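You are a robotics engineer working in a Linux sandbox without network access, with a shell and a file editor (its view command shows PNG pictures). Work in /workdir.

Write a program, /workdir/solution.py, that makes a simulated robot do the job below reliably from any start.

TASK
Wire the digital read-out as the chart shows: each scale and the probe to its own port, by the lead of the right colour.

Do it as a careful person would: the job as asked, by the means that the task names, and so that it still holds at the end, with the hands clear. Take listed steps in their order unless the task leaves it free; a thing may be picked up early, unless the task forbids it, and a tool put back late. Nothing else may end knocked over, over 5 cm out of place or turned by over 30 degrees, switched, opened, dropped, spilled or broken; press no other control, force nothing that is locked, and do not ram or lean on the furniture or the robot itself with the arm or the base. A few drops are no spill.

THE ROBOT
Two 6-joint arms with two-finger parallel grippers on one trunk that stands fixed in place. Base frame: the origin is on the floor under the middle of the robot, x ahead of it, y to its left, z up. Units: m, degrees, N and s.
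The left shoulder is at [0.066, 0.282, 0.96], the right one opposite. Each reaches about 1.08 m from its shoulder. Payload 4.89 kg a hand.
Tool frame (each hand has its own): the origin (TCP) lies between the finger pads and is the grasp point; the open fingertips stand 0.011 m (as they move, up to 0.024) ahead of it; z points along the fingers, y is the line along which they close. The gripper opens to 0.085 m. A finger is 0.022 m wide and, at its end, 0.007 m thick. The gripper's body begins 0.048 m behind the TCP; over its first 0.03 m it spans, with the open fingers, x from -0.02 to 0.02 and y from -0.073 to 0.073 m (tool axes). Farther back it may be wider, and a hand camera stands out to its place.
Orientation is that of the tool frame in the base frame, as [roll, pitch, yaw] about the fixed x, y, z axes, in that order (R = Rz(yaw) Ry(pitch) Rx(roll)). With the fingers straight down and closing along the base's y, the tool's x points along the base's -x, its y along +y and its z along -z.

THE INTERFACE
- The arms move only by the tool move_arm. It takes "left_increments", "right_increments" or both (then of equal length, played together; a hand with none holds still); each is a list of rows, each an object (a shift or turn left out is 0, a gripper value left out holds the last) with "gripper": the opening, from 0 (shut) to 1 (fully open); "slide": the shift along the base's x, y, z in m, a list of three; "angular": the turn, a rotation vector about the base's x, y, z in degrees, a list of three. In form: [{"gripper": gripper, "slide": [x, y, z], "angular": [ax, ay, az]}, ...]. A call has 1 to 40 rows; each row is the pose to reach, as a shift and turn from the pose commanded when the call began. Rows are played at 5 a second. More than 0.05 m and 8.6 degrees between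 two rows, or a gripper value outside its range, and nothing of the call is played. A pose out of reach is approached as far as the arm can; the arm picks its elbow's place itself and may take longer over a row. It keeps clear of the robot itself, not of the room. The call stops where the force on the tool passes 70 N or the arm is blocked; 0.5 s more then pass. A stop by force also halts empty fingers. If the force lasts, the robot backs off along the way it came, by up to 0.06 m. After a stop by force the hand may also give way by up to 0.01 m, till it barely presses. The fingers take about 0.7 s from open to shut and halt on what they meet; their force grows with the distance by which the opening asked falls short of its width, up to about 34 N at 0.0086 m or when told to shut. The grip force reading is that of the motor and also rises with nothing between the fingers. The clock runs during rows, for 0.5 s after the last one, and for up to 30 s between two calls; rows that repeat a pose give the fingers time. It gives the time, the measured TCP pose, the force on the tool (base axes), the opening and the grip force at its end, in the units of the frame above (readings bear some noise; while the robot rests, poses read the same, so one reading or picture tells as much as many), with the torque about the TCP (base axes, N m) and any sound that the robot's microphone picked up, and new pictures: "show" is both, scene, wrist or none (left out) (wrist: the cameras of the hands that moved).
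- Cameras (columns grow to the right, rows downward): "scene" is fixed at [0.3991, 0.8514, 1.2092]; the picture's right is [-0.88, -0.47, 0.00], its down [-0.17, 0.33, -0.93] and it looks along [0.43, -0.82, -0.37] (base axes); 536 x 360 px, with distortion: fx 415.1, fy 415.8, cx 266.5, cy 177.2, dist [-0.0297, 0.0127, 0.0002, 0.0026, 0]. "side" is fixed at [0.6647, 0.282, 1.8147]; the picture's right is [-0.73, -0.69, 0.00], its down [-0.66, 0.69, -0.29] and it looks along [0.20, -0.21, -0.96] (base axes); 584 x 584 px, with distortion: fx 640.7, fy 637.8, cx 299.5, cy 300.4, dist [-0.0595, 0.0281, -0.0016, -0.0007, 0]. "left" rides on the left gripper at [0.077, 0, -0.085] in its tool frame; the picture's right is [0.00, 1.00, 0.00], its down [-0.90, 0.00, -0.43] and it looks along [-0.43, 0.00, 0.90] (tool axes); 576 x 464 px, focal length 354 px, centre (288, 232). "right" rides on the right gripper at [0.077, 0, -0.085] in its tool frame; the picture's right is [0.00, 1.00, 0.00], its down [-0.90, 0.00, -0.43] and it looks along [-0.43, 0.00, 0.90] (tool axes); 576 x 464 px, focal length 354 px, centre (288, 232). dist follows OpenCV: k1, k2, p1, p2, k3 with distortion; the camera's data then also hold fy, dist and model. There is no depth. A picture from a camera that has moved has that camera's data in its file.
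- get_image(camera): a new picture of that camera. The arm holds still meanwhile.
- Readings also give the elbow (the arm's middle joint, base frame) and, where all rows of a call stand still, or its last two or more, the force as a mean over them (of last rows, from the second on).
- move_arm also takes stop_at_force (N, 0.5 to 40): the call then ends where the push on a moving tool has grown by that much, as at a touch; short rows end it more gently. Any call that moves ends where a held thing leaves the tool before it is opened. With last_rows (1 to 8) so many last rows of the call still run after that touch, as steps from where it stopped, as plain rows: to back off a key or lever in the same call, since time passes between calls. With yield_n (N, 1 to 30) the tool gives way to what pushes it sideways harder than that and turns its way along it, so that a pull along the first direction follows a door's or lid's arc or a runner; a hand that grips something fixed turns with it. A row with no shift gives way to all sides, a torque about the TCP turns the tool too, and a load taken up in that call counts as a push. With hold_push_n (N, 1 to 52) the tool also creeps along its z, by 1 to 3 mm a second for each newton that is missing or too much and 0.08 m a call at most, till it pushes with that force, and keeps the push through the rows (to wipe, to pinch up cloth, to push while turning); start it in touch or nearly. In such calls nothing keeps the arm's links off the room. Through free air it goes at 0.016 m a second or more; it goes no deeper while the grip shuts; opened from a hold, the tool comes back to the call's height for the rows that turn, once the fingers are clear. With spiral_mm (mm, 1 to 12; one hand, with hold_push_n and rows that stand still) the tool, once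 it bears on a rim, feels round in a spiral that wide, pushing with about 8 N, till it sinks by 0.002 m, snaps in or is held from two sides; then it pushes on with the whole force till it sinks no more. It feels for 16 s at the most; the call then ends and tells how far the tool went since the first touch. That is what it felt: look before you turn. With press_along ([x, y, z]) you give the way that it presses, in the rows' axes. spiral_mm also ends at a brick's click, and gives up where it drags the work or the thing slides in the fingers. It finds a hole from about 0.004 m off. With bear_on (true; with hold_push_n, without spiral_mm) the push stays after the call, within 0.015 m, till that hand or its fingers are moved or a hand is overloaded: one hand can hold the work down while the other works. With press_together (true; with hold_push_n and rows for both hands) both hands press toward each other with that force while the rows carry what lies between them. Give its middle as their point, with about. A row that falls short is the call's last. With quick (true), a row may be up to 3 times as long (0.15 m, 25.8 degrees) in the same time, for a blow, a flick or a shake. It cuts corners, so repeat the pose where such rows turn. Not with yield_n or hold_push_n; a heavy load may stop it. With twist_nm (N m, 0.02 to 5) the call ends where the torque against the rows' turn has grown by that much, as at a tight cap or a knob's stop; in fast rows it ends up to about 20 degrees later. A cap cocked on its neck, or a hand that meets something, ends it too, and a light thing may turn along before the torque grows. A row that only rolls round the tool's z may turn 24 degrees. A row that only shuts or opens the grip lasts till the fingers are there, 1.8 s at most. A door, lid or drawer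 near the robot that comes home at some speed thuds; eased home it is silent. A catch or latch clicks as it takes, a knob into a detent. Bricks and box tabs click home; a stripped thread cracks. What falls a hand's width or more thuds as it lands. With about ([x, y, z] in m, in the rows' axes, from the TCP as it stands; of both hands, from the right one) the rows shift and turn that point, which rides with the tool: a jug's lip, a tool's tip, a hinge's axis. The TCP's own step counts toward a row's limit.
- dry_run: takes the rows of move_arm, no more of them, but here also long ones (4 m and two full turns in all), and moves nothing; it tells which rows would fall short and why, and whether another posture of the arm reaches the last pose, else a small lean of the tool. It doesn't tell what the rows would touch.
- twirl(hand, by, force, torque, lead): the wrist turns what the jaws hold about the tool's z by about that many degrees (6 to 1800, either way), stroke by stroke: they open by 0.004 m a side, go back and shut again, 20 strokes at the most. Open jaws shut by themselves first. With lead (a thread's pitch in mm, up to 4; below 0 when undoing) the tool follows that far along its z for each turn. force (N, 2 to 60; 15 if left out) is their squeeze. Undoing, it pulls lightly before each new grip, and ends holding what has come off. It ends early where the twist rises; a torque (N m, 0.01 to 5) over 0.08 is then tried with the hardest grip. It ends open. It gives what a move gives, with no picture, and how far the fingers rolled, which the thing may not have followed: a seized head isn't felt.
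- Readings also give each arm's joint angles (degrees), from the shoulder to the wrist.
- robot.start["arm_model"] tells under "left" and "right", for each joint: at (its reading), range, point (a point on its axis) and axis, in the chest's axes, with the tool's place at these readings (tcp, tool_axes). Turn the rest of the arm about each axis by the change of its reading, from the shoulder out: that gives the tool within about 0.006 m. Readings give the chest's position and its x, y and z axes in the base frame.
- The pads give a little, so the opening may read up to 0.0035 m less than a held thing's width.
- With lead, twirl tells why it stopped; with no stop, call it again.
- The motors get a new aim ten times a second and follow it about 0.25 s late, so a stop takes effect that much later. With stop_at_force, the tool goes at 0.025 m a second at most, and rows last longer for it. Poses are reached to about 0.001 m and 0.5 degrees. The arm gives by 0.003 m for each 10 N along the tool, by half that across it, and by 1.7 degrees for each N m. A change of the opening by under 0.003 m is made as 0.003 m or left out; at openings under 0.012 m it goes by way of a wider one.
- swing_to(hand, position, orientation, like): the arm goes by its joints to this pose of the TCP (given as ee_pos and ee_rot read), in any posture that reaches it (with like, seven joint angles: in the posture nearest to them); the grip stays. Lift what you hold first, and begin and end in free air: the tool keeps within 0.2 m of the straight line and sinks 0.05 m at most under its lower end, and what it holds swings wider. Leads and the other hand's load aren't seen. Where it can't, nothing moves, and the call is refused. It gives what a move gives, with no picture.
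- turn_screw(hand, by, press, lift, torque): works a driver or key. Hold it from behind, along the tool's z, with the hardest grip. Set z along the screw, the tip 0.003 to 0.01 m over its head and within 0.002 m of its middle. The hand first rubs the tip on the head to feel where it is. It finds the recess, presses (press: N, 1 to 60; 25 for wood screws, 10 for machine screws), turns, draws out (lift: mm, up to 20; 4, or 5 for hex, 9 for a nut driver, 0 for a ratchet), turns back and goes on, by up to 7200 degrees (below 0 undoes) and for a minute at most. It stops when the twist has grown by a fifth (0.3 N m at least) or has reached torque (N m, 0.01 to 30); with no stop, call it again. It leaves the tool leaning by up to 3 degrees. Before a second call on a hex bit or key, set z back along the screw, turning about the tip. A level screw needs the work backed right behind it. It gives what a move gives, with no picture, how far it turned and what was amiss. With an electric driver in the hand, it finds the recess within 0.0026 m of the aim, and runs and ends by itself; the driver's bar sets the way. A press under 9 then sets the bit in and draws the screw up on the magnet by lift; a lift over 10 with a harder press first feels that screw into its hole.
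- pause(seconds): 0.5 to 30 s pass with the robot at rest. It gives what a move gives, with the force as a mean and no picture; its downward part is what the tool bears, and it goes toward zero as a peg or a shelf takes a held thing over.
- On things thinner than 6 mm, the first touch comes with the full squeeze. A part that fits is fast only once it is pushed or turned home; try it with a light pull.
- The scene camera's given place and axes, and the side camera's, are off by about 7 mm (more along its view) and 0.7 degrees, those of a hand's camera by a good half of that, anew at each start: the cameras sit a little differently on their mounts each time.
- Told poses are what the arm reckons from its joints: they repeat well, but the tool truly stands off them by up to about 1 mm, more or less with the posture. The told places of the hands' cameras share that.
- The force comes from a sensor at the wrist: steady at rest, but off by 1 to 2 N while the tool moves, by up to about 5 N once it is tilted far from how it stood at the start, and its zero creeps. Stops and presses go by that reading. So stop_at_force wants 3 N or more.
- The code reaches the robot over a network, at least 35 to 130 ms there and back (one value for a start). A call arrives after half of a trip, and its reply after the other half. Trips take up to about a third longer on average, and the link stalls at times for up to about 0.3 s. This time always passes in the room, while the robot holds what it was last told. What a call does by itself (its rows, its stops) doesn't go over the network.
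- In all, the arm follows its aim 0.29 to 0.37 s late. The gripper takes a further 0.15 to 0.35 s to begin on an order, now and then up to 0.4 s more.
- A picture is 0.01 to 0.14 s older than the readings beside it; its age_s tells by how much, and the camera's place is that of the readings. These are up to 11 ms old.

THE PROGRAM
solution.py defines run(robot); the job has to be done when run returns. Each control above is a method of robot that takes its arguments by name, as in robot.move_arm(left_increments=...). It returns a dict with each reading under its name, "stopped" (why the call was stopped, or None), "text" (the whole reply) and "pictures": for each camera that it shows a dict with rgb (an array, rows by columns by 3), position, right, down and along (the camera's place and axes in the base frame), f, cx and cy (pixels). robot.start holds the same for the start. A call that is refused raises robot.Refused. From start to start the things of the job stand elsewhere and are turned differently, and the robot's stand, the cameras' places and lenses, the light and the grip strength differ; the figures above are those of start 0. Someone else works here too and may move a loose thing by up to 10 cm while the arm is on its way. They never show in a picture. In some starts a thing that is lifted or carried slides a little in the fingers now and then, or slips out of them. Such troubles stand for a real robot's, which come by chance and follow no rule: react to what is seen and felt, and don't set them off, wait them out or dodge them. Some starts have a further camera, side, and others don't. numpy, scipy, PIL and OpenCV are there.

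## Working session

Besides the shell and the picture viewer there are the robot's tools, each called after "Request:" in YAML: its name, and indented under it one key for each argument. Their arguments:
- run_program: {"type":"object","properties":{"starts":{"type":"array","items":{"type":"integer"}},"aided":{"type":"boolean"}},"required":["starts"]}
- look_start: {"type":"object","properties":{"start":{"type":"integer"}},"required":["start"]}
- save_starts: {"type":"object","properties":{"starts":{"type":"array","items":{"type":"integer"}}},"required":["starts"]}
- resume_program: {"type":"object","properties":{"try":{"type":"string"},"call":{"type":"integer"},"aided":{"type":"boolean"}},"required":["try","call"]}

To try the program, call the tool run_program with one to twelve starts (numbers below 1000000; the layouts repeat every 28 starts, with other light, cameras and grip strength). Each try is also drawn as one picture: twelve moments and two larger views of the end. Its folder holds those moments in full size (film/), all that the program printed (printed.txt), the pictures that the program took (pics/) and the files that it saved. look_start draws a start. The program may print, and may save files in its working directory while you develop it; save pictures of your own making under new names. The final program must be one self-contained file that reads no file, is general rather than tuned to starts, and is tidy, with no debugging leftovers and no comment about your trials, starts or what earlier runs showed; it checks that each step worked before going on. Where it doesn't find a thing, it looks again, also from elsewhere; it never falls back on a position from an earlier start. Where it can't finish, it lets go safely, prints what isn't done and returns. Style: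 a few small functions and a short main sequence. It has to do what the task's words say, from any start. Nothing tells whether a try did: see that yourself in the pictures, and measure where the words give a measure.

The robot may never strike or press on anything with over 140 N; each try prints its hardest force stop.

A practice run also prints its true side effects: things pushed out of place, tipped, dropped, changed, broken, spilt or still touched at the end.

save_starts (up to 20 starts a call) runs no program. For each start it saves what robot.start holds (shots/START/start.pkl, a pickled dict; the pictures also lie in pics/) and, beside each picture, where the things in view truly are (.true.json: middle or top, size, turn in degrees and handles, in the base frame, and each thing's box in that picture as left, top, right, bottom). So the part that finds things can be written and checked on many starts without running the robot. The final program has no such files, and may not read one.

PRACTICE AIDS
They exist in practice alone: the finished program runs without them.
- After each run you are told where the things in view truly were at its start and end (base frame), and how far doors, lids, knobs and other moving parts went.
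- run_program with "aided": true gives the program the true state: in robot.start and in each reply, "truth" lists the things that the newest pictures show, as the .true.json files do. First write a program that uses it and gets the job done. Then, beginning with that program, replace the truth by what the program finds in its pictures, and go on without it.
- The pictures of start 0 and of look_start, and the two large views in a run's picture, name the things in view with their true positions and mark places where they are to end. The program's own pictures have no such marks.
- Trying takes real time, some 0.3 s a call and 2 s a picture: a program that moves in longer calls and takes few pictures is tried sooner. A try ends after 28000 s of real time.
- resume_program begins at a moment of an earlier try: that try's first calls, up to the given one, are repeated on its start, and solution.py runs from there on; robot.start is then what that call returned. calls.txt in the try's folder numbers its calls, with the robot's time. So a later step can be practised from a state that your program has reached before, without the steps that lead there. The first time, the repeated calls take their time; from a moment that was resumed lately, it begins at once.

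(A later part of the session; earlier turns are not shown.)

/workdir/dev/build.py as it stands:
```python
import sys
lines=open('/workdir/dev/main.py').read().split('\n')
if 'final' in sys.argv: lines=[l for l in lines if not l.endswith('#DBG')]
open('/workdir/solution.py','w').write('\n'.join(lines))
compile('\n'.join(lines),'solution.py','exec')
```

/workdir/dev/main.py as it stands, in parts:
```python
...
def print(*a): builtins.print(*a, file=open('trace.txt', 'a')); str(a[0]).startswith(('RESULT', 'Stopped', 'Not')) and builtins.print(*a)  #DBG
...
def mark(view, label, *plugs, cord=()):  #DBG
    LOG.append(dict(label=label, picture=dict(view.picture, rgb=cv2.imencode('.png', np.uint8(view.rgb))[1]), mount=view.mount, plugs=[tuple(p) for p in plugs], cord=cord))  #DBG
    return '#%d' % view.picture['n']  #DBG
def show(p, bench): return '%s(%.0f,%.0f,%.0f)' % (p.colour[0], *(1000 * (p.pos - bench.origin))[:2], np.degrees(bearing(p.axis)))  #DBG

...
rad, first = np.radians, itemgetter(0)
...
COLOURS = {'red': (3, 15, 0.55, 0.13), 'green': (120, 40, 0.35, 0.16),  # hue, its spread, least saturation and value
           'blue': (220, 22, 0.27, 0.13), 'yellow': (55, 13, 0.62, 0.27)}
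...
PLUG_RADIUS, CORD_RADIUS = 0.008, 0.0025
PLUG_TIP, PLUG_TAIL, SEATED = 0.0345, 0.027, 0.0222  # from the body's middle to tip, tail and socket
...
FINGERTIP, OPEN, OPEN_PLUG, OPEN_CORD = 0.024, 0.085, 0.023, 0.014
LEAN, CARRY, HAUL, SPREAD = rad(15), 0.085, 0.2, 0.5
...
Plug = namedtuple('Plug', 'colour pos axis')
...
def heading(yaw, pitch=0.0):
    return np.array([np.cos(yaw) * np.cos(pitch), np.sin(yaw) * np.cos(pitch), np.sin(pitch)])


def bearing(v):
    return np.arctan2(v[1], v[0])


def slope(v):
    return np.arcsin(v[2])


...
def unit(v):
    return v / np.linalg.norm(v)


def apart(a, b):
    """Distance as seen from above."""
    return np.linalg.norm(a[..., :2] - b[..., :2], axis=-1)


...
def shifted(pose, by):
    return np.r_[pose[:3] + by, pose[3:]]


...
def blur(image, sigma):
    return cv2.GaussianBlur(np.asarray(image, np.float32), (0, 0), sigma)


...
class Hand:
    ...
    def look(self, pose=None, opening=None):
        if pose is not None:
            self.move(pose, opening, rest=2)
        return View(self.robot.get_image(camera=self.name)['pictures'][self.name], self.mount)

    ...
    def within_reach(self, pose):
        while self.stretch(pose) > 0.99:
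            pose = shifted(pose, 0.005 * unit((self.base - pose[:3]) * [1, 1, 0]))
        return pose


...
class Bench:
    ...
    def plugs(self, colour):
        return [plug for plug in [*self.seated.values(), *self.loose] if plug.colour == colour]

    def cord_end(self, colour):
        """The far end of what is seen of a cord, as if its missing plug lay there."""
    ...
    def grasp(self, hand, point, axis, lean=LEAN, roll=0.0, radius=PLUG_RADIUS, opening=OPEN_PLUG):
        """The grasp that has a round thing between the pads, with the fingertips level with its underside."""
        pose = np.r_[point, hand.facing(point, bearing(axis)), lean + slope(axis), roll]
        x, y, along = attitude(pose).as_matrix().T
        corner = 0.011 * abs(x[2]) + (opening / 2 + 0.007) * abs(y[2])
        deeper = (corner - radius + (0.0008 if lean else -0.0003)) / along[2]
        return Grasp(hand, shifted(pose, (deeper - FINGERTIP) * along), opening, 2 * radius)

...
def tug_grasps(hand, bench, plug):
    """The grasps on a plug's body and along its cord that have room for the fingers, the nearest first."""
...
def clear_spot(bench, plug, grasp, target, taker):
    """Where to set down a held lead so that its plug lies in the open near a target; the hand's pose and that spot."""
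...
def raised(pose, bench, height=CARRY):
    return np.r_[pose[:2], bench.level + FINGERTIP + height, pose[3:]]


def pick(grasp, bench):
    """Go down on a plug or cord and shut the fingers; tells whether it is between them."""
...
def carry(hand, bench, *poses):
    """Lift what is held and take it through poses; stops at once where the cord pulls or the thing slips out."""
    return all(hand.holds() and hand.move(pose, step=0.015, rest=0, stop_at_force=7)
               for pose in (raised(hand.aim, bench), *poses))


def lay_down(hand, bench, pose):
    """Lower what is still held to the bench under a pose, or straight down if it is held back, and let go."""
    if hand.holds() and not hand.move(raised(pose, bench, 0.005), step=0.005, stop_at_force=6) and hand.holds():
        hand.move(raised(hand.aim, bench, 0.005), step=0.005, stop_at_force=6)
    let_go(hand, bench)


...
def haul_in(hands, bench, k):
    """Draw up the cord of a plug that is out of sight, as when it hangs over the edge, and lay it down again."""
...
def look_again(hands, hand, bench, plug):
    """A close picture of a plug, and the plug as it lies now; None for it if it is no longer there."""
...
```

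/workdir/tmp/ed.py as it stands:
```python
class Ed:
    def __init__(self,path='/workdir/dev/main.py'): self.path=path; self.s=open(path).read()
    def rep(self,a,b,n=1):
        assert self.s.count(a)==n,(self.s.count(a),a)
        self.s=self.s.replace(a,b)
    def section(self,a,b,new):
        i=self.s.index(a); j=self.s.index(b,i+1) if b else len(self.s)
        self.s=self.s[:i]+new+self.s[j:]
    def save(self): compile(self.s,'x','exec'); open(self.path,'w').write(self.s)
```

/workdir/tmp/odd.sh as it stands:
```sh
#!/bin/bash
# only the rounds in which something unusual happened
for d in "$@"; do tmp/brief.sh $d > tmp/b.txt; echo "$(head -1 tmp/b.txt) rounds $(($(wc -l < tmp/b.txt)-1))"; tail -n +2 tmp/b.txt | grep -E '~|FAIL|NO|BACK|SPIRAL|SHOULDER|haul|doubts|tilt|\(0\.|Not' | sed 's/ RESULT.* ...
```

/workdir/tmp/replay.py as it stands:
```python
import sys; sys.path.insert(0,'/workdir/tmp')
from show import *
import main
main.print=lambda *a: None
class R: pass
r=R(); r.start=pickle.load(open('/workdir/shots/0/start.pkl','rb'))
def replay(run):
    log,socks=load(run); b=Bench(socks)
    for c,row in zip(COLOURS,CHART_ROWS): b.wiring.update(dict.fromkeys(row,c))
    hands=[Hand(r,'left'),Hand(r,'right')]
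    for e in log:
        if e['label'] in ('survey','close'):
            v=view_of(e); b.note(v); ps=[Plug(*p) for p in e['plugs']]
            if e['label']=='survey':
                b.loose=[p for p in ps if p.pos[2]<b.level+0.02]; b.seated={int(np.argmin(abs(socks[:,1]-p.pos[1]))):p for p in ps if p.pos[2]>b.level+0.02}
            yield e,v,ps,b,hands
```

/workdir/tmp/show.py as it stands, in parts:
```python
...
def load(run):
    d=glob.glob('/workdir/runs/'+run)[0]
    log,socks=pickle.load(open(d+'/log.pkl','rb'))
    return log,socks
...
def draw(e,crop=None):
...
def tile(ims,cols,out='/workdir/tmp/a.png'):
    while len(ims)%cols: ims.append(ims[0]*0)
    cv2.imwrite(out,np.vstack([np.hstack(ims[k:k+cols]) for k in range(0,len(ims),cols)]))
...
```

View /workdir/tmp/a.png

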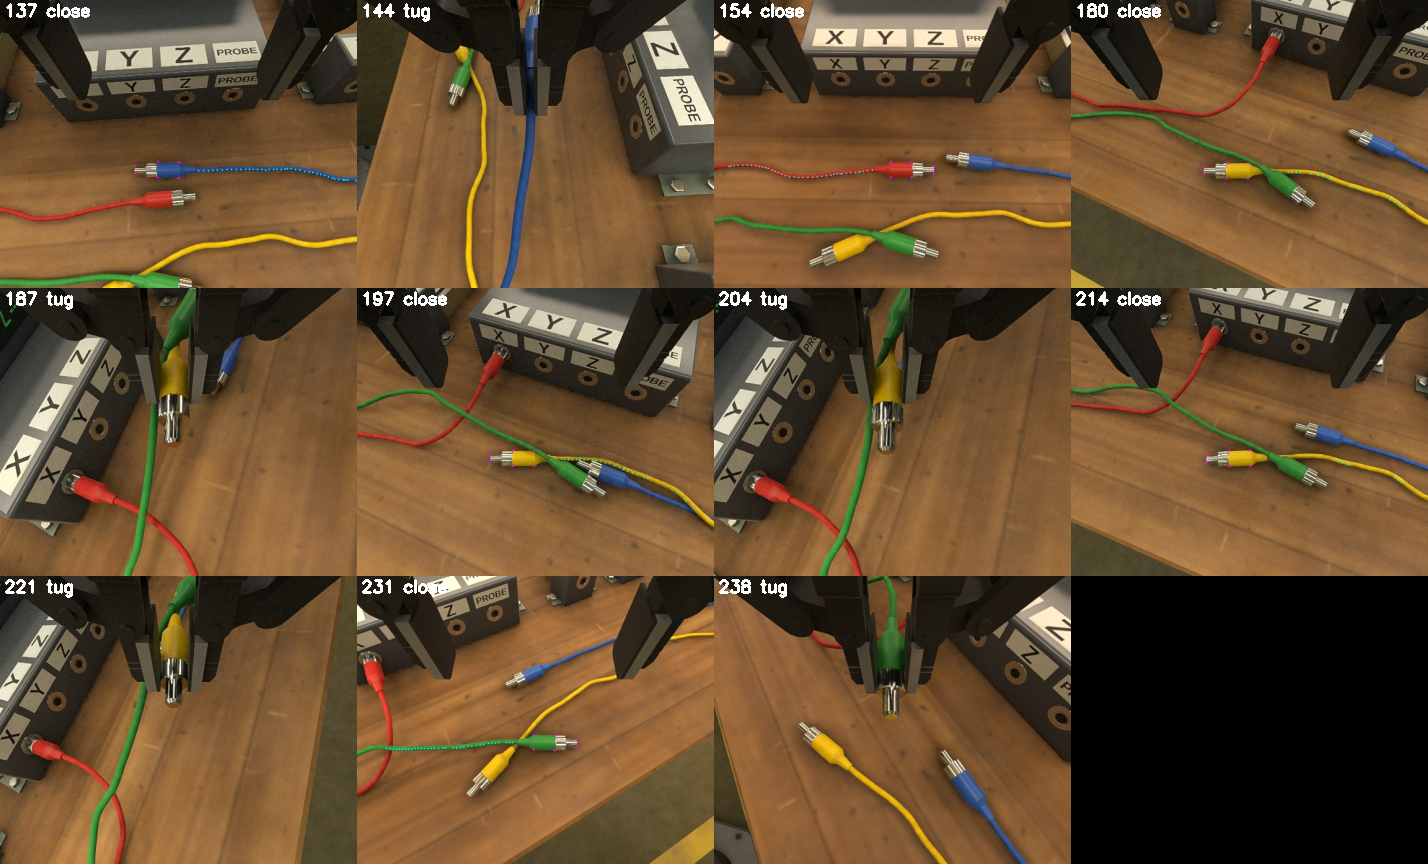

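```bash
cd /workdir && python - <<'E'
import sys; sys.path.insert(0,'/workdir/tmp')
from ed import Ed
e=Ed()
e.rep("rad(15), 0.085, 0.2, 0.5","rad(15), 0.085, 0.2, 0.53")
e.rep("((0.145, 0.27), (0.07, 0.19), (0.17, 0.42))","((0.145, 0.285), (0.07, 0.17), (0.17, 0.42))")
e.rep("SPREAD - 0.07","SPREAD - 0.06")
e.rep("abs(slope(plug.axis)) < rad(15) and","abs(slope(plug.axis)) < rad(24) and")
e.rep("        while left.any() and len(path) < 45:\n","        while left.any() and apart(cells[left], path[-1]).min() < 0.045:\n")
e.section("    def cord_end","    def cord(self",'''    def cord_end(self, colour):
        """The last that is seen of a lead's cord, as if its missing plug lay there; None if there is no cord."""
        cells = self.points[self.leads[colour] > 0]
        start = self.plugs(colour) or [Plug(colour, cell, self.ahead) for cell in cells[:1]]
        if cord := start and self.cord(start[0]):
            point, back = cord[-1]
            return Plug(colour, point - PLUG_TAIL * back, -back)

''')
e.rep("for point, axis in cord for opening","for point, axis in cord[:70] for opening")
e.section("def haul_in","def push_home",'''def haul_in(hands, bench, k, tries):
    """Draw up the cord of a plug that is out of sight, as when it hangs over the edge, and lay it down again."""
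    end = bench.cord_end(bench.wiring[k])
    if end is None:
        return
    hand = min(hands, key=lambda hand: np.linalg.norm(hand.base - end.pos))
    print('job', hand.name, show(end, bench), '-> haul')  #DBG
    look_again(hands, hand, bench, end)
    grasps = [grasp for grasp in tug_grasps(hand, bench, end) if grasp.thickness < PLUG_RADIUS]
    if grasps and pick(grasp := grasps[9 * (tries % 4) % len(grasps)], bench):
        anchor = next((plug.pos for plug in bench.seated.values() if plug.colour == end.colour), bench.sockets[k])
        high = hand.within_reach(raised(np.r_[anchor + 0.05 * bench.ahead, hand.aim[3:]], bench, HAUL))
        front = shifted(high, -0.13 * bench.ahead)
        goal, _ = clear_spot(bench, end._replace(pos=grasp.pose[:3]), grasp, front, hand)
        carry(hand, bench, front, high)
        mark(hand.look(), 'tug')  #DBG
        lay_down(hand, bench, goal)


''')
e.rep("haul_in(hands, bench, k)\n","haul_in(hands, bench, k, tries[k])\n")
e.rep("grasps[9 * (tries % 4) % len(grasps)]","grasps[9 * (tries // 2 % 4) % len(grasps)]")
e.save()
E
python - <<'E'
import sys; sys.path.insert(0,'/workdir/tmp')
from replay import *
ims=[]
for run,ns,c in (('015_start13',(379,407,431,489,513,542),'red'),('014_start6',(166,195,224,367),'green'),('015_start13',(120,),'red')):
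  for e,v,ps,b,hands in replay(run):
    if e['label']=='survey': last=(b.cord_end(c),b.cord(b.plugs(c)[0]) if b.plugs(c) else [],{k:m.copy() for k,m in b.leads.items()})
    if e['picture']['n'] in ns and e['label']=='close':
        end,cord,leads=last
        if ns==(120,): end=ps[0]; cord=b.cord(end); leads=b.leads
        g=tug_grasps(hands[0],b,end)
        im=np.uint8(np.dstack([b.top*40+(b.boxes>0)*60]*3))
        for k,col in zip(COLOURS,((0,0,255),(0,200,0),(255,80,0),(0,220,220))): im[leads[k]>0]=col
        for p,_ in cord: cv2.circle(im,tuple(map(int,b.cells(p)[::-1])),1,(255,255,255),-1)
        cv2.circle(im,tuple(map(int,b.cells(end.pos)[::-1])),6,(255,0,255),2)
        for x in [x for x in g if x.thickness<0.008][:1]: cv2.circle(im,tuple(map(int,b.cells(x.pose[:3])[::-1])),6,(255,255,0),2)
        im=np.ascontiguousarray(im.transpose(1,0,2)[::-1,::-1][130:,450:1000]); cv2.putText(im,'%d g%d'%(e['picture']['n'],len(g)),(4,18),0,0.6,(255,255,255),2)
        ims.append(cv2.resize(im,None,fx=.6,fy=.6,interpolation=cv2.INTER_AREA))
tile(ims,4)
E
```

```text
(no output)
```

View /workdir/tmp/a.png

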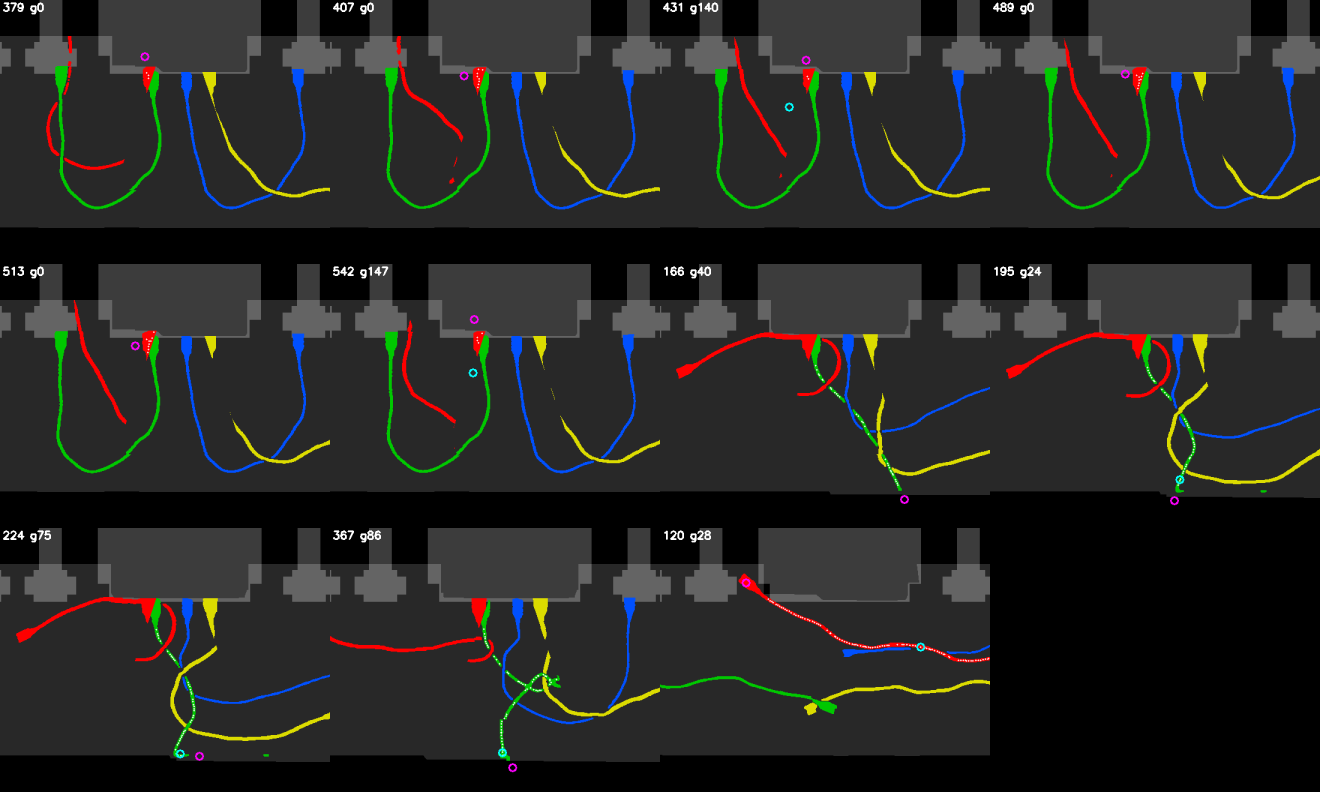

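```bash
cd /workdir && python - <<'E'
import sys; sys.path.insert(0,'/workdir/tmp')
from ed import Ed
e=Ed()
e.section("    def cord_end","    def cord(self",'''    def cord_end(self, colour):
        """Where a cord comes nearest to leaving the bench, as if its missing plug lay there; None without a cord."""
        cells = self.points[(self.leads[colour] > 0) & (blur(self.leads[colour], 10) > 0.11)]
        for plug in [*self.loose, *self.seated.values()]:
            cells = cells[(apart(cells, plug.pos) > 0.06) | (plug.colour != colour)]
        if len(cells):
            end = cells[cv2.distanceTransform(self.top, cv2.DIST_L2, 3)[self.cells(cells)].argmin()]
            axis = heading(bearing(end - cells[apart(cells, end) < 0.03].mean(0)))
            return Plug(colour, end + PLUG_TAIL * axis, axis)

''')
e.section("    def plugs(self","    def cord_end","")
e.rep("tries[k, outer] < 2 and","tries[k, outer] < 3 and")
e.rep('''    goal, spot = clear_spot(bench, plug, grasp, target, taker)
''','''    held = grasp.pose[:3]
    if apart(held, plug.pos) > 0.1:  # held this far back, the plug can only be dragged after the hand
        plug, target = plug._replace(pos=held), held + 0.08 * unit(held - plug.pos) - 0.05 * bench.ahead
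    goal, spot = clear_spot(bench, plug, grasp, target, taker)
''')
e.rep("    hanging = apart(grasp.pose, plug.pos)\n","    hanging = apart(held, plug.pos)\n")
e.save()
E
python - <<'E'
import sys; sys.path.insert(0,'/workdir/tmp')
from replay import *
ims=[]
for run,ns,c in (('015_start13',(379,407,431,513),'red'),('014_start6',(166,195,367),'green'),('015_start13',(120,),'red')):
  for e,v,ps,b,hands in replay(run):
    if e['label']=='survey': last=(b.cord_end(c),{k:m.copy() for k,m in b.leads.items()})
    if e['picture']['n'] in ns and e['label']=='close':
        end,leads=last; keep=b.leads
        if ns==(120,): end=ps[0]; leads=b.leads
        b.leads=leads; cord=b.cord(end)
        g=tug_grasps(hands[0],b,end)
        im=np.uint8(np.dstack([b.top*40+(b.boxes>0)*60]*3))
        for k,col in zip(COLOURS,((0,0,255),(0,200,0),(255,80,0),(0,220,220))): im[leads[k]>0]=col
        for p,_ in cord: cv2.circle(im,tuple(map(int,b.cells(p)[::-1])),1,(255,255,255),-1)
        cv2.circle(im,tuple(map(int,b.cells(end.pos)[::-1])),6,(255,0,255),2)
        for x in [x for x in g if x.thickness<0.008][:1]: cv2.circle(im,tuple(map(int,b.cells(x.pose[:3])[::-1])),6,(255,255,0),2)
        if ns==(120,):
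            held=g[0].pose[:3]; goal,spot=clear_spot(b,end._replace(pos=held),g[0],held + 0.08 * unit(held - end.pos) - 0.05 * b.ahead,hands[0])
            cv2.circle(im,tuple(map(int,b.cells(goal[:3])[::-1])),8,(255,255,255),2); print(goal-g[0].pose)
        b.leads=keep
        im=np.ascontiguousarray(im.transpose(1,0,2)[::-1,::-1][130:,450:1000]); cv2.putText(im,'%d g%d'%(e['picture']['n'],len(g)),(4,18),0,0.6,(255,255,255),2)
        ims.append(cv2.resize(im,None,fx=.6,fy=.6,interpolation=cv2.INTER_AREA))
tile(ims,4)
E
```

```text
[-0.1091 -0.0874  0.      0.      0.      0.    ]
```

View /workdir/tmp/a.png

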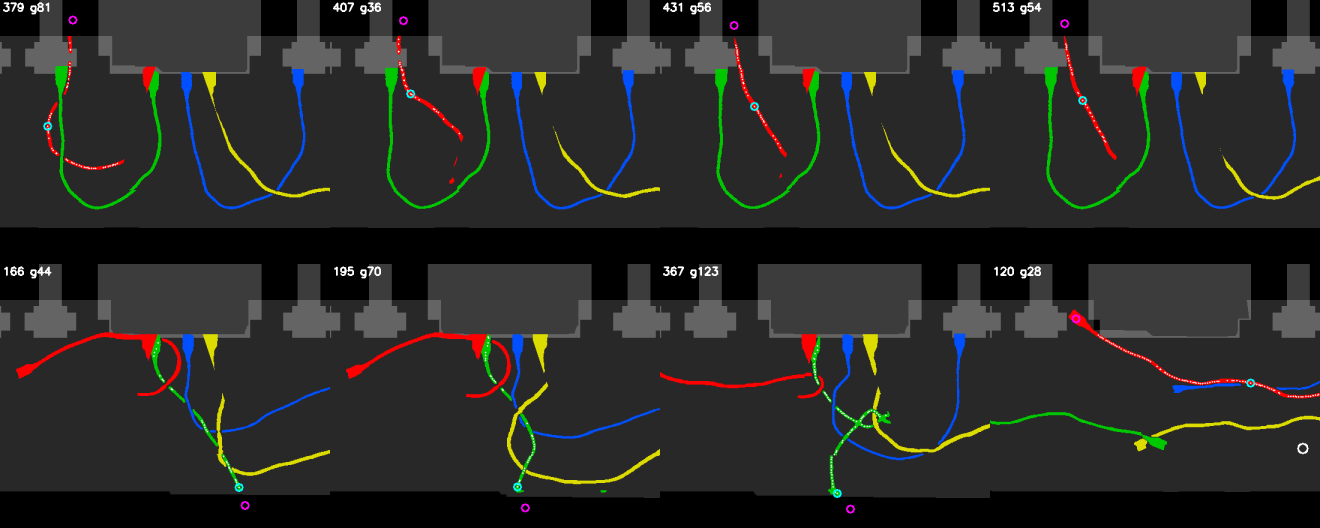

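```bash
cd /workdir && python - <<'E'
import sys; sys.path.insert(0,'/workdir/tmp')
from ed import Ed
e=Ed()
e.rep('''    places += [(point, axis, 0, CORD_RADIUS, opening) for point, axis in cord[:70] for opening in (OPEN_PLUG, OPEN_CORD)]
''','''    places += [(point, heading(bearing(axis) + rad(skew)), 0, CORD_RADIUS, opening) for point, axis in cord[:70]
               for skew, opening in ((0, OPEN_PLUG), (0, OPEN_CORD), (25, OPEN_PLUG), (-25, OPEN_PLUG))]
''')
e.rep('''        high = hand.within_reach(raised(np.r_[anchor + 0.05 * bench.ahead, hand.aim[3:]], bench, HAUL))
        front = shifted(high, -0.13 * bench.ahead)
        goal, _ = clear_spot(bench, end._replace(pos=grasp.pose[:3]), grasp, front, hand)
        carry(hand, bench, front, high)
''','''        high = raised(np.r_[anchor - 0.08 * bench.ahead, hand.aim[3:]], bench, HAUL)
        goal, _ = clear_spot(bench, end._replace(pos=grasp.pose[:3]), grasp, high, hand)
        carry(hand, bench, hand.within_reach(high), hand.within_reach(shifted(high, -0.13 * end.axis)))
''')
e.rep("grasps[9 * (tries // 2 % 4) % len(grasps)]","grasps[17 * (tries // 2 % 4) % len(grasps)]")
e.rep("grasps[7 * max(tries - 2, 0) % len(grasps)]","grasps[9 * max(tries - 2, 0) % len(grasps)]")
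e.save()
E
python - <<'E'
import sys; sys.path.insert(0,'/workdir/tmp')
from replay import *
for e,v,ps,b,hands in replay('015_start13'):
    if e['picture']['n']==120:
        t=time.time(); g=tug_grasps(hands[0],b,ps[0]); print(len(g),[(round(1000*apart(x.pose,ps[0].pos)),round(np.degrees(x.pose[3]))) for x in g[:6]],time.time()-t); break
E
python dev/build.py
```

```text
60 [(156, 26), (156, -154), (164, 27), (164, -153), (165, 28), (165, -152)] 0.10940885543823242
```

Request:
run_program:
  starts: [13,15,20,21,22,23,24,25,26,27]
  aided: true

```text
start 13: the program ran to its end; ended at 928 s after 428 calls; force stops 0; side effects: none; picture: runs/016_start13/film.png
truly, at the start (base frame, m): red lead middle [0.772, -0.033, 0.744]; red plug middle [0.878, 0.193, 0.748], turned -43.0 degrees; red plug middle [0.751, -0.288, 0.748], turned -179.0 degrees; green lead middle [0.73, 0.171, 0.743]; green plug middle [0.794, 0.421, 0.748], turned -12.0 degrees; green plug middle [0.637, -0.069, 0.748], turned -158.0 degrees; blue lead middle [0.798, -0.03, 0.743]; blue plug middle [0.78, 0.228, 0.748], turned -176.0 degrees; blue plug middle [0.816, -0.289, 0.748], turned 4.0 degrees; yellow lead middle [0.673, -0.056, 0.743]; yellow plug middle [0.647, 0.201, 0.748], turned -174.0 degrees; yellow plug middle [0.7, -0.314, 0.748], turned 6.0 degrees
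truly, at the end (base frame, m): red lead middle [0.7, 0.225, 0.755]; red plug middle [0.83, 0.355, 0.774], turned 38.0 degrees; red plug middle [0.83, 0.108, 0.774], turned 92.0 degrees; green lead middle [0.702, 0.174, 0.757]; green plug middle [0.83, 0.245, 0.774], turned -87.0 degrees; green plug middle [0.83, 0.056, 0.774], turned -142.0 degrees; blue lead middle [0.694, -0.085, 0.755]; blue plug middle [0.83, 0.004, 0.774], turned -81.0 degrees; blue plug middle [0.83, -0.185, 0.774], turned -92.0 degrees; yellow lead middle [0.7, -0.173, 0.756]; yellow plug middle [0.83, -0.048, 0.774], turned -74.0 degrees; yellow plug middle [0.83, -0.295, 0.774], turned -114.0 degrees
RESULT t 921.0

start 15: the program ran to its end; ended at 960 s after 448 calls; force stops 0; side effects: none; picture: runs/016_start15/film.png
truly, at the start (base frame, m): red lead middle [0.751, -0.026, 0.743]; red plug middle [0.751, 0.233, 0.748], turned -179.0 degrees; red plug middle [0.735, -0.284, 0.748], turned -1.0 degrees; green lead middle [0.715, 0.026, 0.75]; green plug middle [0.815, 0.264, 0.748], turned 159.0 degrees; green plug middle [0.676, -0.225, 0.748], turned 3.0 degrees; blue lead middle [0.777, -0.168, 0.743]; blue plug middle [0.776, 0.091, 0.748], turned -180.0 degrees; blue plug middle [0.778, -0.427, 0.748], turned 1.0 degrees; yellow lead middle [0.685, -0.15, 0.743]; yellow plug middle [0.698, 0.108, 0.748], turned 177.0 degrees; yellow plug middle [0.671, -0.408, 0.748], turned -4.0 degrees
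truly, at the end (base frame, m): red lead middle [0.7, 0.131, 0.755]; red plug middle [0.83, 0.255, 0.774], turned -80.0 degrees; red plug middle [0.83, 0.008, 0.774], turned 105.0 degrees; green lead middle [0.694, 0.052, 0.756]; green plug middle [0.83, 0.145, 0.774], turned -85.0 degrees; green plug middle [0.83, -0.044, 0.774], turned 99.0 degrees; blue lead middle [0.694, -0.187, 0.754]; blue plug middle [0.83, -0.096, 0.774], turned -74.0 degrees; blue plug middle [0.83, -0.285, 0.773], turned 112.0 degrees; yellow lead middle [0.7, -0.269, 0.756]; yellow plug middle [0.83, -0.148, 0.774], turned 73.0 degrees; yellow plug middle [0.83, -0.395, 0.774], turned 108.0 degrees
RESULT t 953.9

start 20: the program ran to its end; ended at 833 s after 380 calls; force stops 0; side effects: none; picture: runs/016_start20/film.png
truly, at the start (base frame, m): red lead middle [0.761, 0.026, 0.743]; red plug middle [0.727, 0.282, 0.748], turned -178.0 degrees; red plug middle [0.773, -0.231, 0.748], turned -3.0 degrees; green lead middle [0.648, -0.018, 0.743]; green plug middle [0.636, 0.241, 0.748], turned 3.0 degrees; green plug middle [0.661, -0.276, 0.748], turned -178.0 degrees; blue lead middle [0.805, -0.127, 0.743]; blue plug middle [0.79, 0.132, 0.748], turned -177.0 degrees; blue plug middle [0.82, -0.385, 0.748], turned 4.0 degrees; yellow lead middle [0.71, -0.043, 0.743]; yellow plug middle [0.703, 0.214, 0.748], turned -178.0 degrees; yellow plug middle [0.724, -0.3, 0.748], turned 4.0 degrees
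truly, at the end (base frame, m): red lead middle [0.7, 0.18, 0.755]; red plug middle [0.83, 0.305, 0.774], turned -87.0 degrees; red plug middle [0.83, 0.058, 0.774], turned 94.0 degrees; green lead middle [0.693, 0.102, 0.755]; green plug middle [0.83, 0.195, 0.773], turned -75.0 degrees; green plug middle [0.83, 0.006, 0.774], turned 115.0 degrees; blue lead middle [0.694, -0.135, 0.756]; blue plug middle [0.83, -0.046, 0.774], turned -87.0 degrees; blue plug middle [0.83, -0.235, 0.774], turned -92.0 degrees; yellow lead middle [0.701, -0.218, 0.755]; yellow plug middle [0.83, -0.098, 0.774], turned -84.0 degrees; yellow plug middle [0.83, -0.345, 0.774], turned -91.0 degrees
RESULT t 826.6

start 21: the program ran to its end; ended at 993 s after 453 calls; force stops 0; side effects: none; picture: runs/016_start21/film.png
truly, at the start (base frame, m): red lead middle [0.749, 0.08, 0.744]; red plug middle [0.712, 0.336, 0.748], turned -174.0 degrees; red plug middle [0.827, -0.166, 0.748], turned 21.0 degrees; green lead middle [0.666, 0.006, 0.743]; green plug middle [0.669, 0.265, 0.748], turned 0.0 degrees; green plug middle [0.662, -0.253, 0.748], turned 178.0 degrees; blue lead middle [0.811, 0.004, 0.743]; blue plug middle [0.816, 0.261, 0.748], turned 179.0 degrees; blue plug middle [0.811, -0.254, 0.748], turned -2.0 degrees; yellow lead middle [0.757, -0.129, 0.744]; yellow plug middle [0.82, 0.123, 0.748], turned -149.0 degrees; yellow plug middle [0.7, -0.382, 0.748], turned -12.0 degrees
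truly, at the end (base frame, m): red lead middle [0.7, 0.181, 0.755]; red plug middle [0.83, 0.305, 0.774], turned -73.0 degrees; red plug middle [0.83, 0.058, 0.774], turned 114.0 degrees; green lead middle [0.694, 0.102, 0.756]; green plug middle [0.83, 0.195, 0.774], turned -87.0 degrees; green plug middle [0.83, 0.006, 0.774], turned 142.0 degrees; blue lead middle [0.693, -0.145, 0.754]; blue plug middle [0.83, -0.046, 0.774], turned -74.0 degrees; blue plug middle [0.83, -0.235, 0.774], turned 94.0 degrees; yellow lead middle [0.7, -0.217, 0.757]; yellow plug middle [0.83, -0.098, 0.774], turned -82.0 degrees; yellow plug middle [0.83, -0.345, 0.774], turned -96.0 degrees
RESULT t 986.6

start 22: the program ran to its end; ended at 903 s after 405 calls; force stops 0; side effects: none; picture: runs/016_start22/film.png
truly, at the start (base frame, m): red lead middle [0.733, 0.026, 0.743]; red plug middle [0.708, 0.284, 0.748], turned -174.0 degrees; red plug middle [0.748, -0.232, 0.748], turned 5.0 degrees; green lead middle [0.651, -0.107, 0.743]; green plug middle [0.656, 0.152, 0.748], turned -1.0 degrees; green plug middle [0.645, -0.366, 0.748], turned 178.0 degrees; blue lead middle [0.816, -0.058, 0.743]; blue plug middle [0.812, 0.201, 0.748], turned -179.0 degrees; blue plug middle [0.819, -0.317, 0.748], turned 1.0 degrees; yellow lead middle [0.733, -0.154, 0.746]; yellow plug middle [0.83, 0.083, 0.749], turned 172.0 degrees; yellow plug middle [0.696, -0.407, 0.748], turned -3.0 degrees
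truly, at the end (base frame, m): red lead middle [0.7, 0.181, 0.755]; red plug middle [0.83, 0.305, 0.774], turned -82.0 degrees; red plug middle [0.83, 0.058, 0.774], turned 114.0 degrees; green lead middle [0.694, 0.102, 0.756]; green plug middle [0.83, 0.195, 0.774], turned -88.0 degrees; green plug middle [0.83, 0.006, 0.774], turned 115.0 degrees; blue lead middle [0.693, -0.138, 0.756]; blue plug middle [0.83, -0.046, 0.774], turned -87.0 degrees; blue plug middle [0.83, -0.235, 0.774], turned -90.0 degrees; yellow lead middle [0.7, -0.222, 0.76]; yellow plug middle [0.83, -0.098, 0.774], turned 96.0 degrees; yellow plug middle [0.83, -0.345, 0.774], turned 89.0 degrees
RESULT t 896.3

start 23: the program ran to its end; ended at 879 s after 411 calls; force stops 0; side effects: none; picture: runs/016_start23/film.png
truly, at the start (base frame, m): red lead middle [0.746, 0.158, 0.743]; red plug middle [0.765, 0.416, 0.748], turned 176.0 degrees; red plug middle [0.727, -0.1, 0.748], turned -4.0 degrees; green lead middle [0.658, 0.195, 0.743]; green plug middle [0.642, 0.454, 0.748], turned 4.0 degrees; green plug middle [0.674, -0.063, 0.748], turned -177.0 degrees; blue lead middle [0.799, 0.098, 0.743]; blue plug middle [0.799, 0.357, 0.748], turned 180.0 degrees; blue plug middle [0.798, -0.161, 0.748], turned 0.0 degrees; yellow lead middle [0.71, -0.018, 0.743]; yellow plug middle [0.729, 0.241, 0.748], turned 176.0 degrees; yellow plug middle [0.691, -0.276, 0.748], turned -4.0 degrees
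truly, at the end (base frame, m): red lead middle [0.7, 0.281, 0.754]; red plug middle [0.83, 0.405, 0.774], turned -89.0 degrees; red plug middle [0.83, 0.158, 0.773], turned 100.0 degrees; green lead middle [0.694, 0.202, 0.755]; green plug middle [0.83, 0.295, 0.774], turned -78.0 degrees; green plug middle [0.83, 0.106, 0.774], turned 94.0 degrees; blue lead middle [0.694, -0.036, 0.756]; blue plug middle [0.83, 0.054, 0.774], turned -89.0 degrees; blue plug middle [0.83, -0.135, 0.774], turned -88.0 degrees; yellow lead middle [0.7, -0.119, 0.755]; yellow plug middle [0.83, 0.002, 0.774], turned -79.0 degrees; yellow plug middle [0.83, -0.245, 0.774], turned -94.0 degrees
RESULT t 872.9

start 24: the program ran to its end; ended at 994 s after 459 calls; force stops 0; side effects: none; picture: runs/016_start24/film.png
truly, at the start (base frame, m): red lead middle [0.801, -0.122, 0.743]; red plug middle [0.826, 0.135, 0.748], turned -179.0 degrees; red plug middle [0.767, -0.379, 0.748], turned 170.0 degrees; green lead middle [0.651, -0.015, 0.743]; green plug middle [0.661, 0.244, 0.748], turned -2.0 degrees; green plug middle [0.641, -0.274, 0.748], turned 177.0 degrees; blue lead middle [0.778, -0.001, 0.743]; blue plug middle [0.773, 0.257, 0.748], turned -179.0 degrees; blue plug middle [0.788, -0.259, 0.748], turned 3.0 degrees; yellow lead middle [0.698, -0.134, 0.743]; yellow plug middle [0.696, 0.125, 0.748], turned -180.0 degrees; yellow plug middle [0.701, -0.393, 0.748], turned 1.0 degrees
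truly, at the end (base frame, m): red lead middle [0.7, 0.181, 0.754]; red plug middle [0.83, 0.305, 0.774], turned -68.0 degrees; red plug middle [0.83, 0.058, 0.774], turned 108.0 degrees; green lead middle [0.693, 0.101, 0.755]; green plug middle [0.83, 0.195, 0.774], turned -75.0 degrees; green plug middle [0.83, 0.006, 0.774], turned 103.0 degrees; blue lead middle [0.693, -0.137, 0.754]; blue plug middle [0.83, -0.046, 0.773], turned -77.0 degrees; blue plug middle [0.83, -0.235, 0.774], turned -93.0 degrees; yellow lead middle [0.7, -0.22, 0.756]; yellow plug middle [0.83, -0.098, 0.774], turned -82.0 degrees; yellow plug middle [0.83, -0.345, 0.774], turned 98.0 degrees
RESULT t 987.4

start 25: the program ran to its end; ended at 1034 s after 484 calls; force stops 0; side effects: none; picture: runs/016_start25/film.png
truly, at the start (base frame, m): red lead middle [0.824, 0.057, 0.743]; red plug middle [0.8, 0.315, 0.748], turned 0.0 degrees; red plug middle [0.839, -0.2, 0.749], turned -82.0 degrees; green lead middle [0.698, -0.022, 0.743]; green plug middle [0.731, 0.235, 0.748], turned -7.0 degrees; green plug middle [0.665, -0.278, 0.748], turned 172.0 degrees; blue lead middle [0.821, -0.077, 0.745]; blue plug middle [0.875, 0.171, 0.748], turned -17.0 degrees; blue plug middle [0.8, -0.332, 0.748], turned 178.0 degrees; yellow lead middle [0.827, -0.14, 0.745]; yellow plug middle [0.777, 0.111, 0.748], turned -162.0 degrees; yellow plug middle [0.852, -0.394, 0.748], turned -5.0 degrees
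truly, at the end (base frame, m): red lead middle [0.75, 0.131, 0.755]; red plug middle [0.88, 0.255, 0.774], turned -84.0 degrees; red plug middle [0.88, 0.008, 0.774], turned 93.0 degrees; green lead middle [0.743, 0.052, 0.755]; green plug middle [0.88, 0.145, 0.774], turned -85.0 degrees; green plug middle [0.88, -0.044, 0.774], turned 107.0 degrees; blue lead middle [0.744, -0.184, 0.755]; blue plug middle [0.88, -0.096, 0.774], turned 11.0 degrees; blue plug middle [0.88, -0.285, 0.774], turned -94.0 degrees; yellow lead middle [0.751, -0.272, 0.759]; yellow plug middle [0.88, -0.148, 0.774], turned 95.0 degrees; yellow plug middle [0.88, -0.395, 0.774], turned 86.0 degrees
RESULT t 1027.4

start 26: the program ran to its end; ended at 2233 s after 990 calls; force stops 0; side effects: none; picture: runs/016_start26/film.png
truly, at the start (base frame, m): red lead middle [0.733, 0.045, 0.745]; red plug middle [0.766, 0.3, 0.748], turned -12.0 degrees; red plug middle [0.722, -0.211, 0.748], turned 178.0 degrees; green lead middle [0.676, -0.001, 0.743]; green plug middle [0.673, 0.258, 0.748], turned 1.0 degrees; green plug middle [0.68, -0.26, 0.748], turned 180.0 degrees; blue lead middle [0.808, -0.036, 0.743]; blue plug middle [0.806, 0.223, 0.748], turned -180.0 degrees; blue plug middle [0.811, -0.295, 0.748], turned 1.0 degrees; yellow lead middle [0.724, -0.054, 0.747]; yellow plug middle [0.71, 0.204, 0.748], turned -171.0 degrees; yellow plug middle [0.736, -0.311, 0.748], turned 4.0 degrees
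truly, at the end (base frame, m): red lead middle [0.75, 0.101, 0.756]; red plug middle [0.753, 0.311, 0.748], turned -40.0 degrees; red plug middle [0.83, 0.058, 0.774], turned -89.0 degrees; green lead middle [0.695, 0.098, 0.76]; green plug middle [0.83, 0.195, 0.774], turned -80.0 degrees; green plug middle [0.83, 0.006, 0.774], turned 98.0 degrees; blue lead middle [0.734, -0.122, 0.761]; blue plug middle [0.83, -0.045, 0.774], turned -89.0 degrees; blue plug middle [0.83, -0.235, 0.774], turned 88.0 degrees; yellow lead middle [0.761, -0.156, 0.764]; yellow plug middle [0.83, -0.097, 0.774], turned 84.0 degrees; yellow plug middle [0.83, -0.344, 0.774], turned 87.0 degrees
Not finished, too many tries. No plug is home in: X scale.

start 27: the program ran to its end; ended at 917 s after 428 calls; force stops 0; side effects: none; picture: runs/016_start27/film.png
truly, at the start (base frame, m): red lead middle [0.759, 0.009, 0.743]; red plug middle [0.764, 0.269, 0.748], turned 179.0 degrees; red plug middle [0.755, -0.249, 0.748], turned -1.0 degrees; green lead middle [0.686, 0.07, 0.744]; green plug middle [0.699, 0.326, 0.748], turned -175.0 degrees; green plug middle [0.614, -0.176, 0.748], turned -23.0 degrees; blue lead middle [0.807, -0.108, 0.743]; blue plug middle [0.817, 0.15, 0.748], turned 178.0 degrees; blue plug middle [0.796, -0.367, 0.748], turned -2.0 degrees; yellow lead middle [0.674, -0.055, 0.743]; yellow plug middle [0.632, 0.2, 0.748], turned -171.0 degrees; yellow plug middle [0.712, -0.311, 0.748], turned 9.0 degrees
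truly, at the end (base frame, m): red lead middle [0.7, 0.181, 0.754]; red plug middle [0.83, 0.305, 0.773], turned -73.0 degrees; red plug middle [0.83, 0.058, 0.774], turned 112.0 degrees; green lead middle [0.693, 0.102, 0.755]; green plug middle [0.83, 0.195, 0.774], turned -76.0 degrees; green plug middle [0.83, 0.006, 0.774], turned 110.0 degrees; blue lead middle [0.694, -0.136, 0.754]; blue plug middle [0.83, -0.046, 0.774], turned 88.0 degrees; blue plug middle [0.83, -0.235, 0.774], turned -95.0 degrees; yellow lead middle [0.7, -0.219, 0.756]; yellow plug middle [0.83, -0.098, 0.774], turned -84.0 degrees; yellow plug middle [0.83, -0.345, 0.774], turned 106.0 degrees
RESULT t 910.9
```

```bash
cd /workdir && tmp/odd.sh $(cd runs; ls -d 016_*)
```

```text
== 016_start13 rounds 16
l g(-127,433,76)>1 #288 h-0.2 ~296 BACK
== 016_start15 rounds 17
== 016_start20 rounds 13
== 016_start21 rounds 17
r b(-156,-38,78)>4 #297 h-1.4 h-1.7 p6.4 p1.5 s2.1 SHOULDER [5.9578 0.7392 2.201 ] 0.0085 s0.8
== 016_start22 rounds 14
r b(-24,-288,-88)>out #120 TUG 11 roll 20 [ -68. -245.] 0.0 w15.3 survey doubts 5 0.453736846775065 s0.5
r b(-111,-442,-79)>6 #307 h-2.7 h-2.2(0.69#318) p4.7 p-1.0 s0.1
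== 016_start23 rounds 15
r b(-46,-232,-90)>out #120 TUG 7 roll 20 [ -47. -302.] 0.0 ~125
r b(-192,-44,89)>4 #244 h-0.4 ~252 BACK
r b(-113,-442,-79)>6 #312 h-0.4 h-4.2 p11.6 ~325 SPIRAL short 4.5 [-4.5377  0.2543  4.1001] t:  left_ee_pos: [0.55, 0.4204, 1.0797] left_ee_rot: [-179
== 016_start24 rounds 17
== 016_start25 rounds 18
r b(-105,-370,-69)>6 #385 h0.3 h-0.6(0.64#396) p5.2 p0.5 s0.1
== 016_start26 rounds 46
l r(-215,-229,-135)>2 #256 tilt-8 h-0.5 h-0.4 p4.6 p0.0 s-0.3
r y(-82,111,109)>5 #298 tilt-12 h-0.5 h-2.7 p15.2 ~311 SPIRAL short 6.3 [-6.3117  0.1752  3.5081] t:  left_ee_pos: [0.55, 0.4198, 1.0794] left_ee_rot:
l r(-35,251,102)>0 #441 TUG 8 roll 0 [-57. 19.] 0.0 w15.1 ~446
l r(-89,264,101)>0 #457 h-1.5 ~466 BACK
l r(-98,302,90)>0 #478 h0.4 ~487 BACK
l r(-91,303,99)>0 #543 h-0.1 ~552 BACK
l r(-94,308,93)>0 #564 h0.4 ~573 BACK
l r(-101,314,81)>0 #585 h-0.7 ~594 BACK
l r(-104,315,77)>0 #606 TUG 45 roll 0 [11. 38.] 0.0 w2.9 ~613 ~615
l r(-112,315,73)>0 #625 h-1.4 ~634 BACK
l r(-113,319,69)>0 #646 h-1.4 ~655 BACK
l r(-114,320,68)>0 #667 h-0.8 ~676 BACK
l r(-114,321,66)>0 #688 TUG 58 roll 0 [22. 22.] 0.0 w2.9 ~695 ~697
l r(-97,321,64)>0 #707 h-1.1 ~716 BACK
l r(-97,322,61)>0 #728 h-1.3 ~737 BACK
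l r(-98,323,61)>0 #749 h-0.9 ~758 BACK
l r(-99,323,60)>0 #770 TUG 70 roll 0 [ 6. -30.] 0.0 w2.9 ~777
l r(-94,317,50)>0 #788 h-0.8 ~797 BACK
l r(-94,319,50)>0 #809 h-1.1 ~818 BACK ~820
l r(-96,318,51)>0 #830 h-0.5 ~839 BACK ~841
l r(-96,320,50)>0 #851 TUG 93 roll 0 [ 4. 35.] 0.0 w3.1 ~859 ~861
l r(-96,324,54)>0 #871 h-0.8 ~880 BACK ~882
l r(-97,323,53)>0 #892 h-0.8 ~901 BACK ~903
l r(-97,324,51)>0 #913 h-1.2 ~922 BACK ~924
l r(-97,323,51)>0 #934 TUG 0 roll 0 [-60. -98.] 0.0 ~939 PICK FAILED #940
l r(-97,323,51)>0 #949 h-0.6 ~958 BACK
l r(-97,324,51)>0 #970 h-0.9 ~979 BACK ~981 Not finished, too many tries. No plug is home
== 016_start27 rounds 16
```

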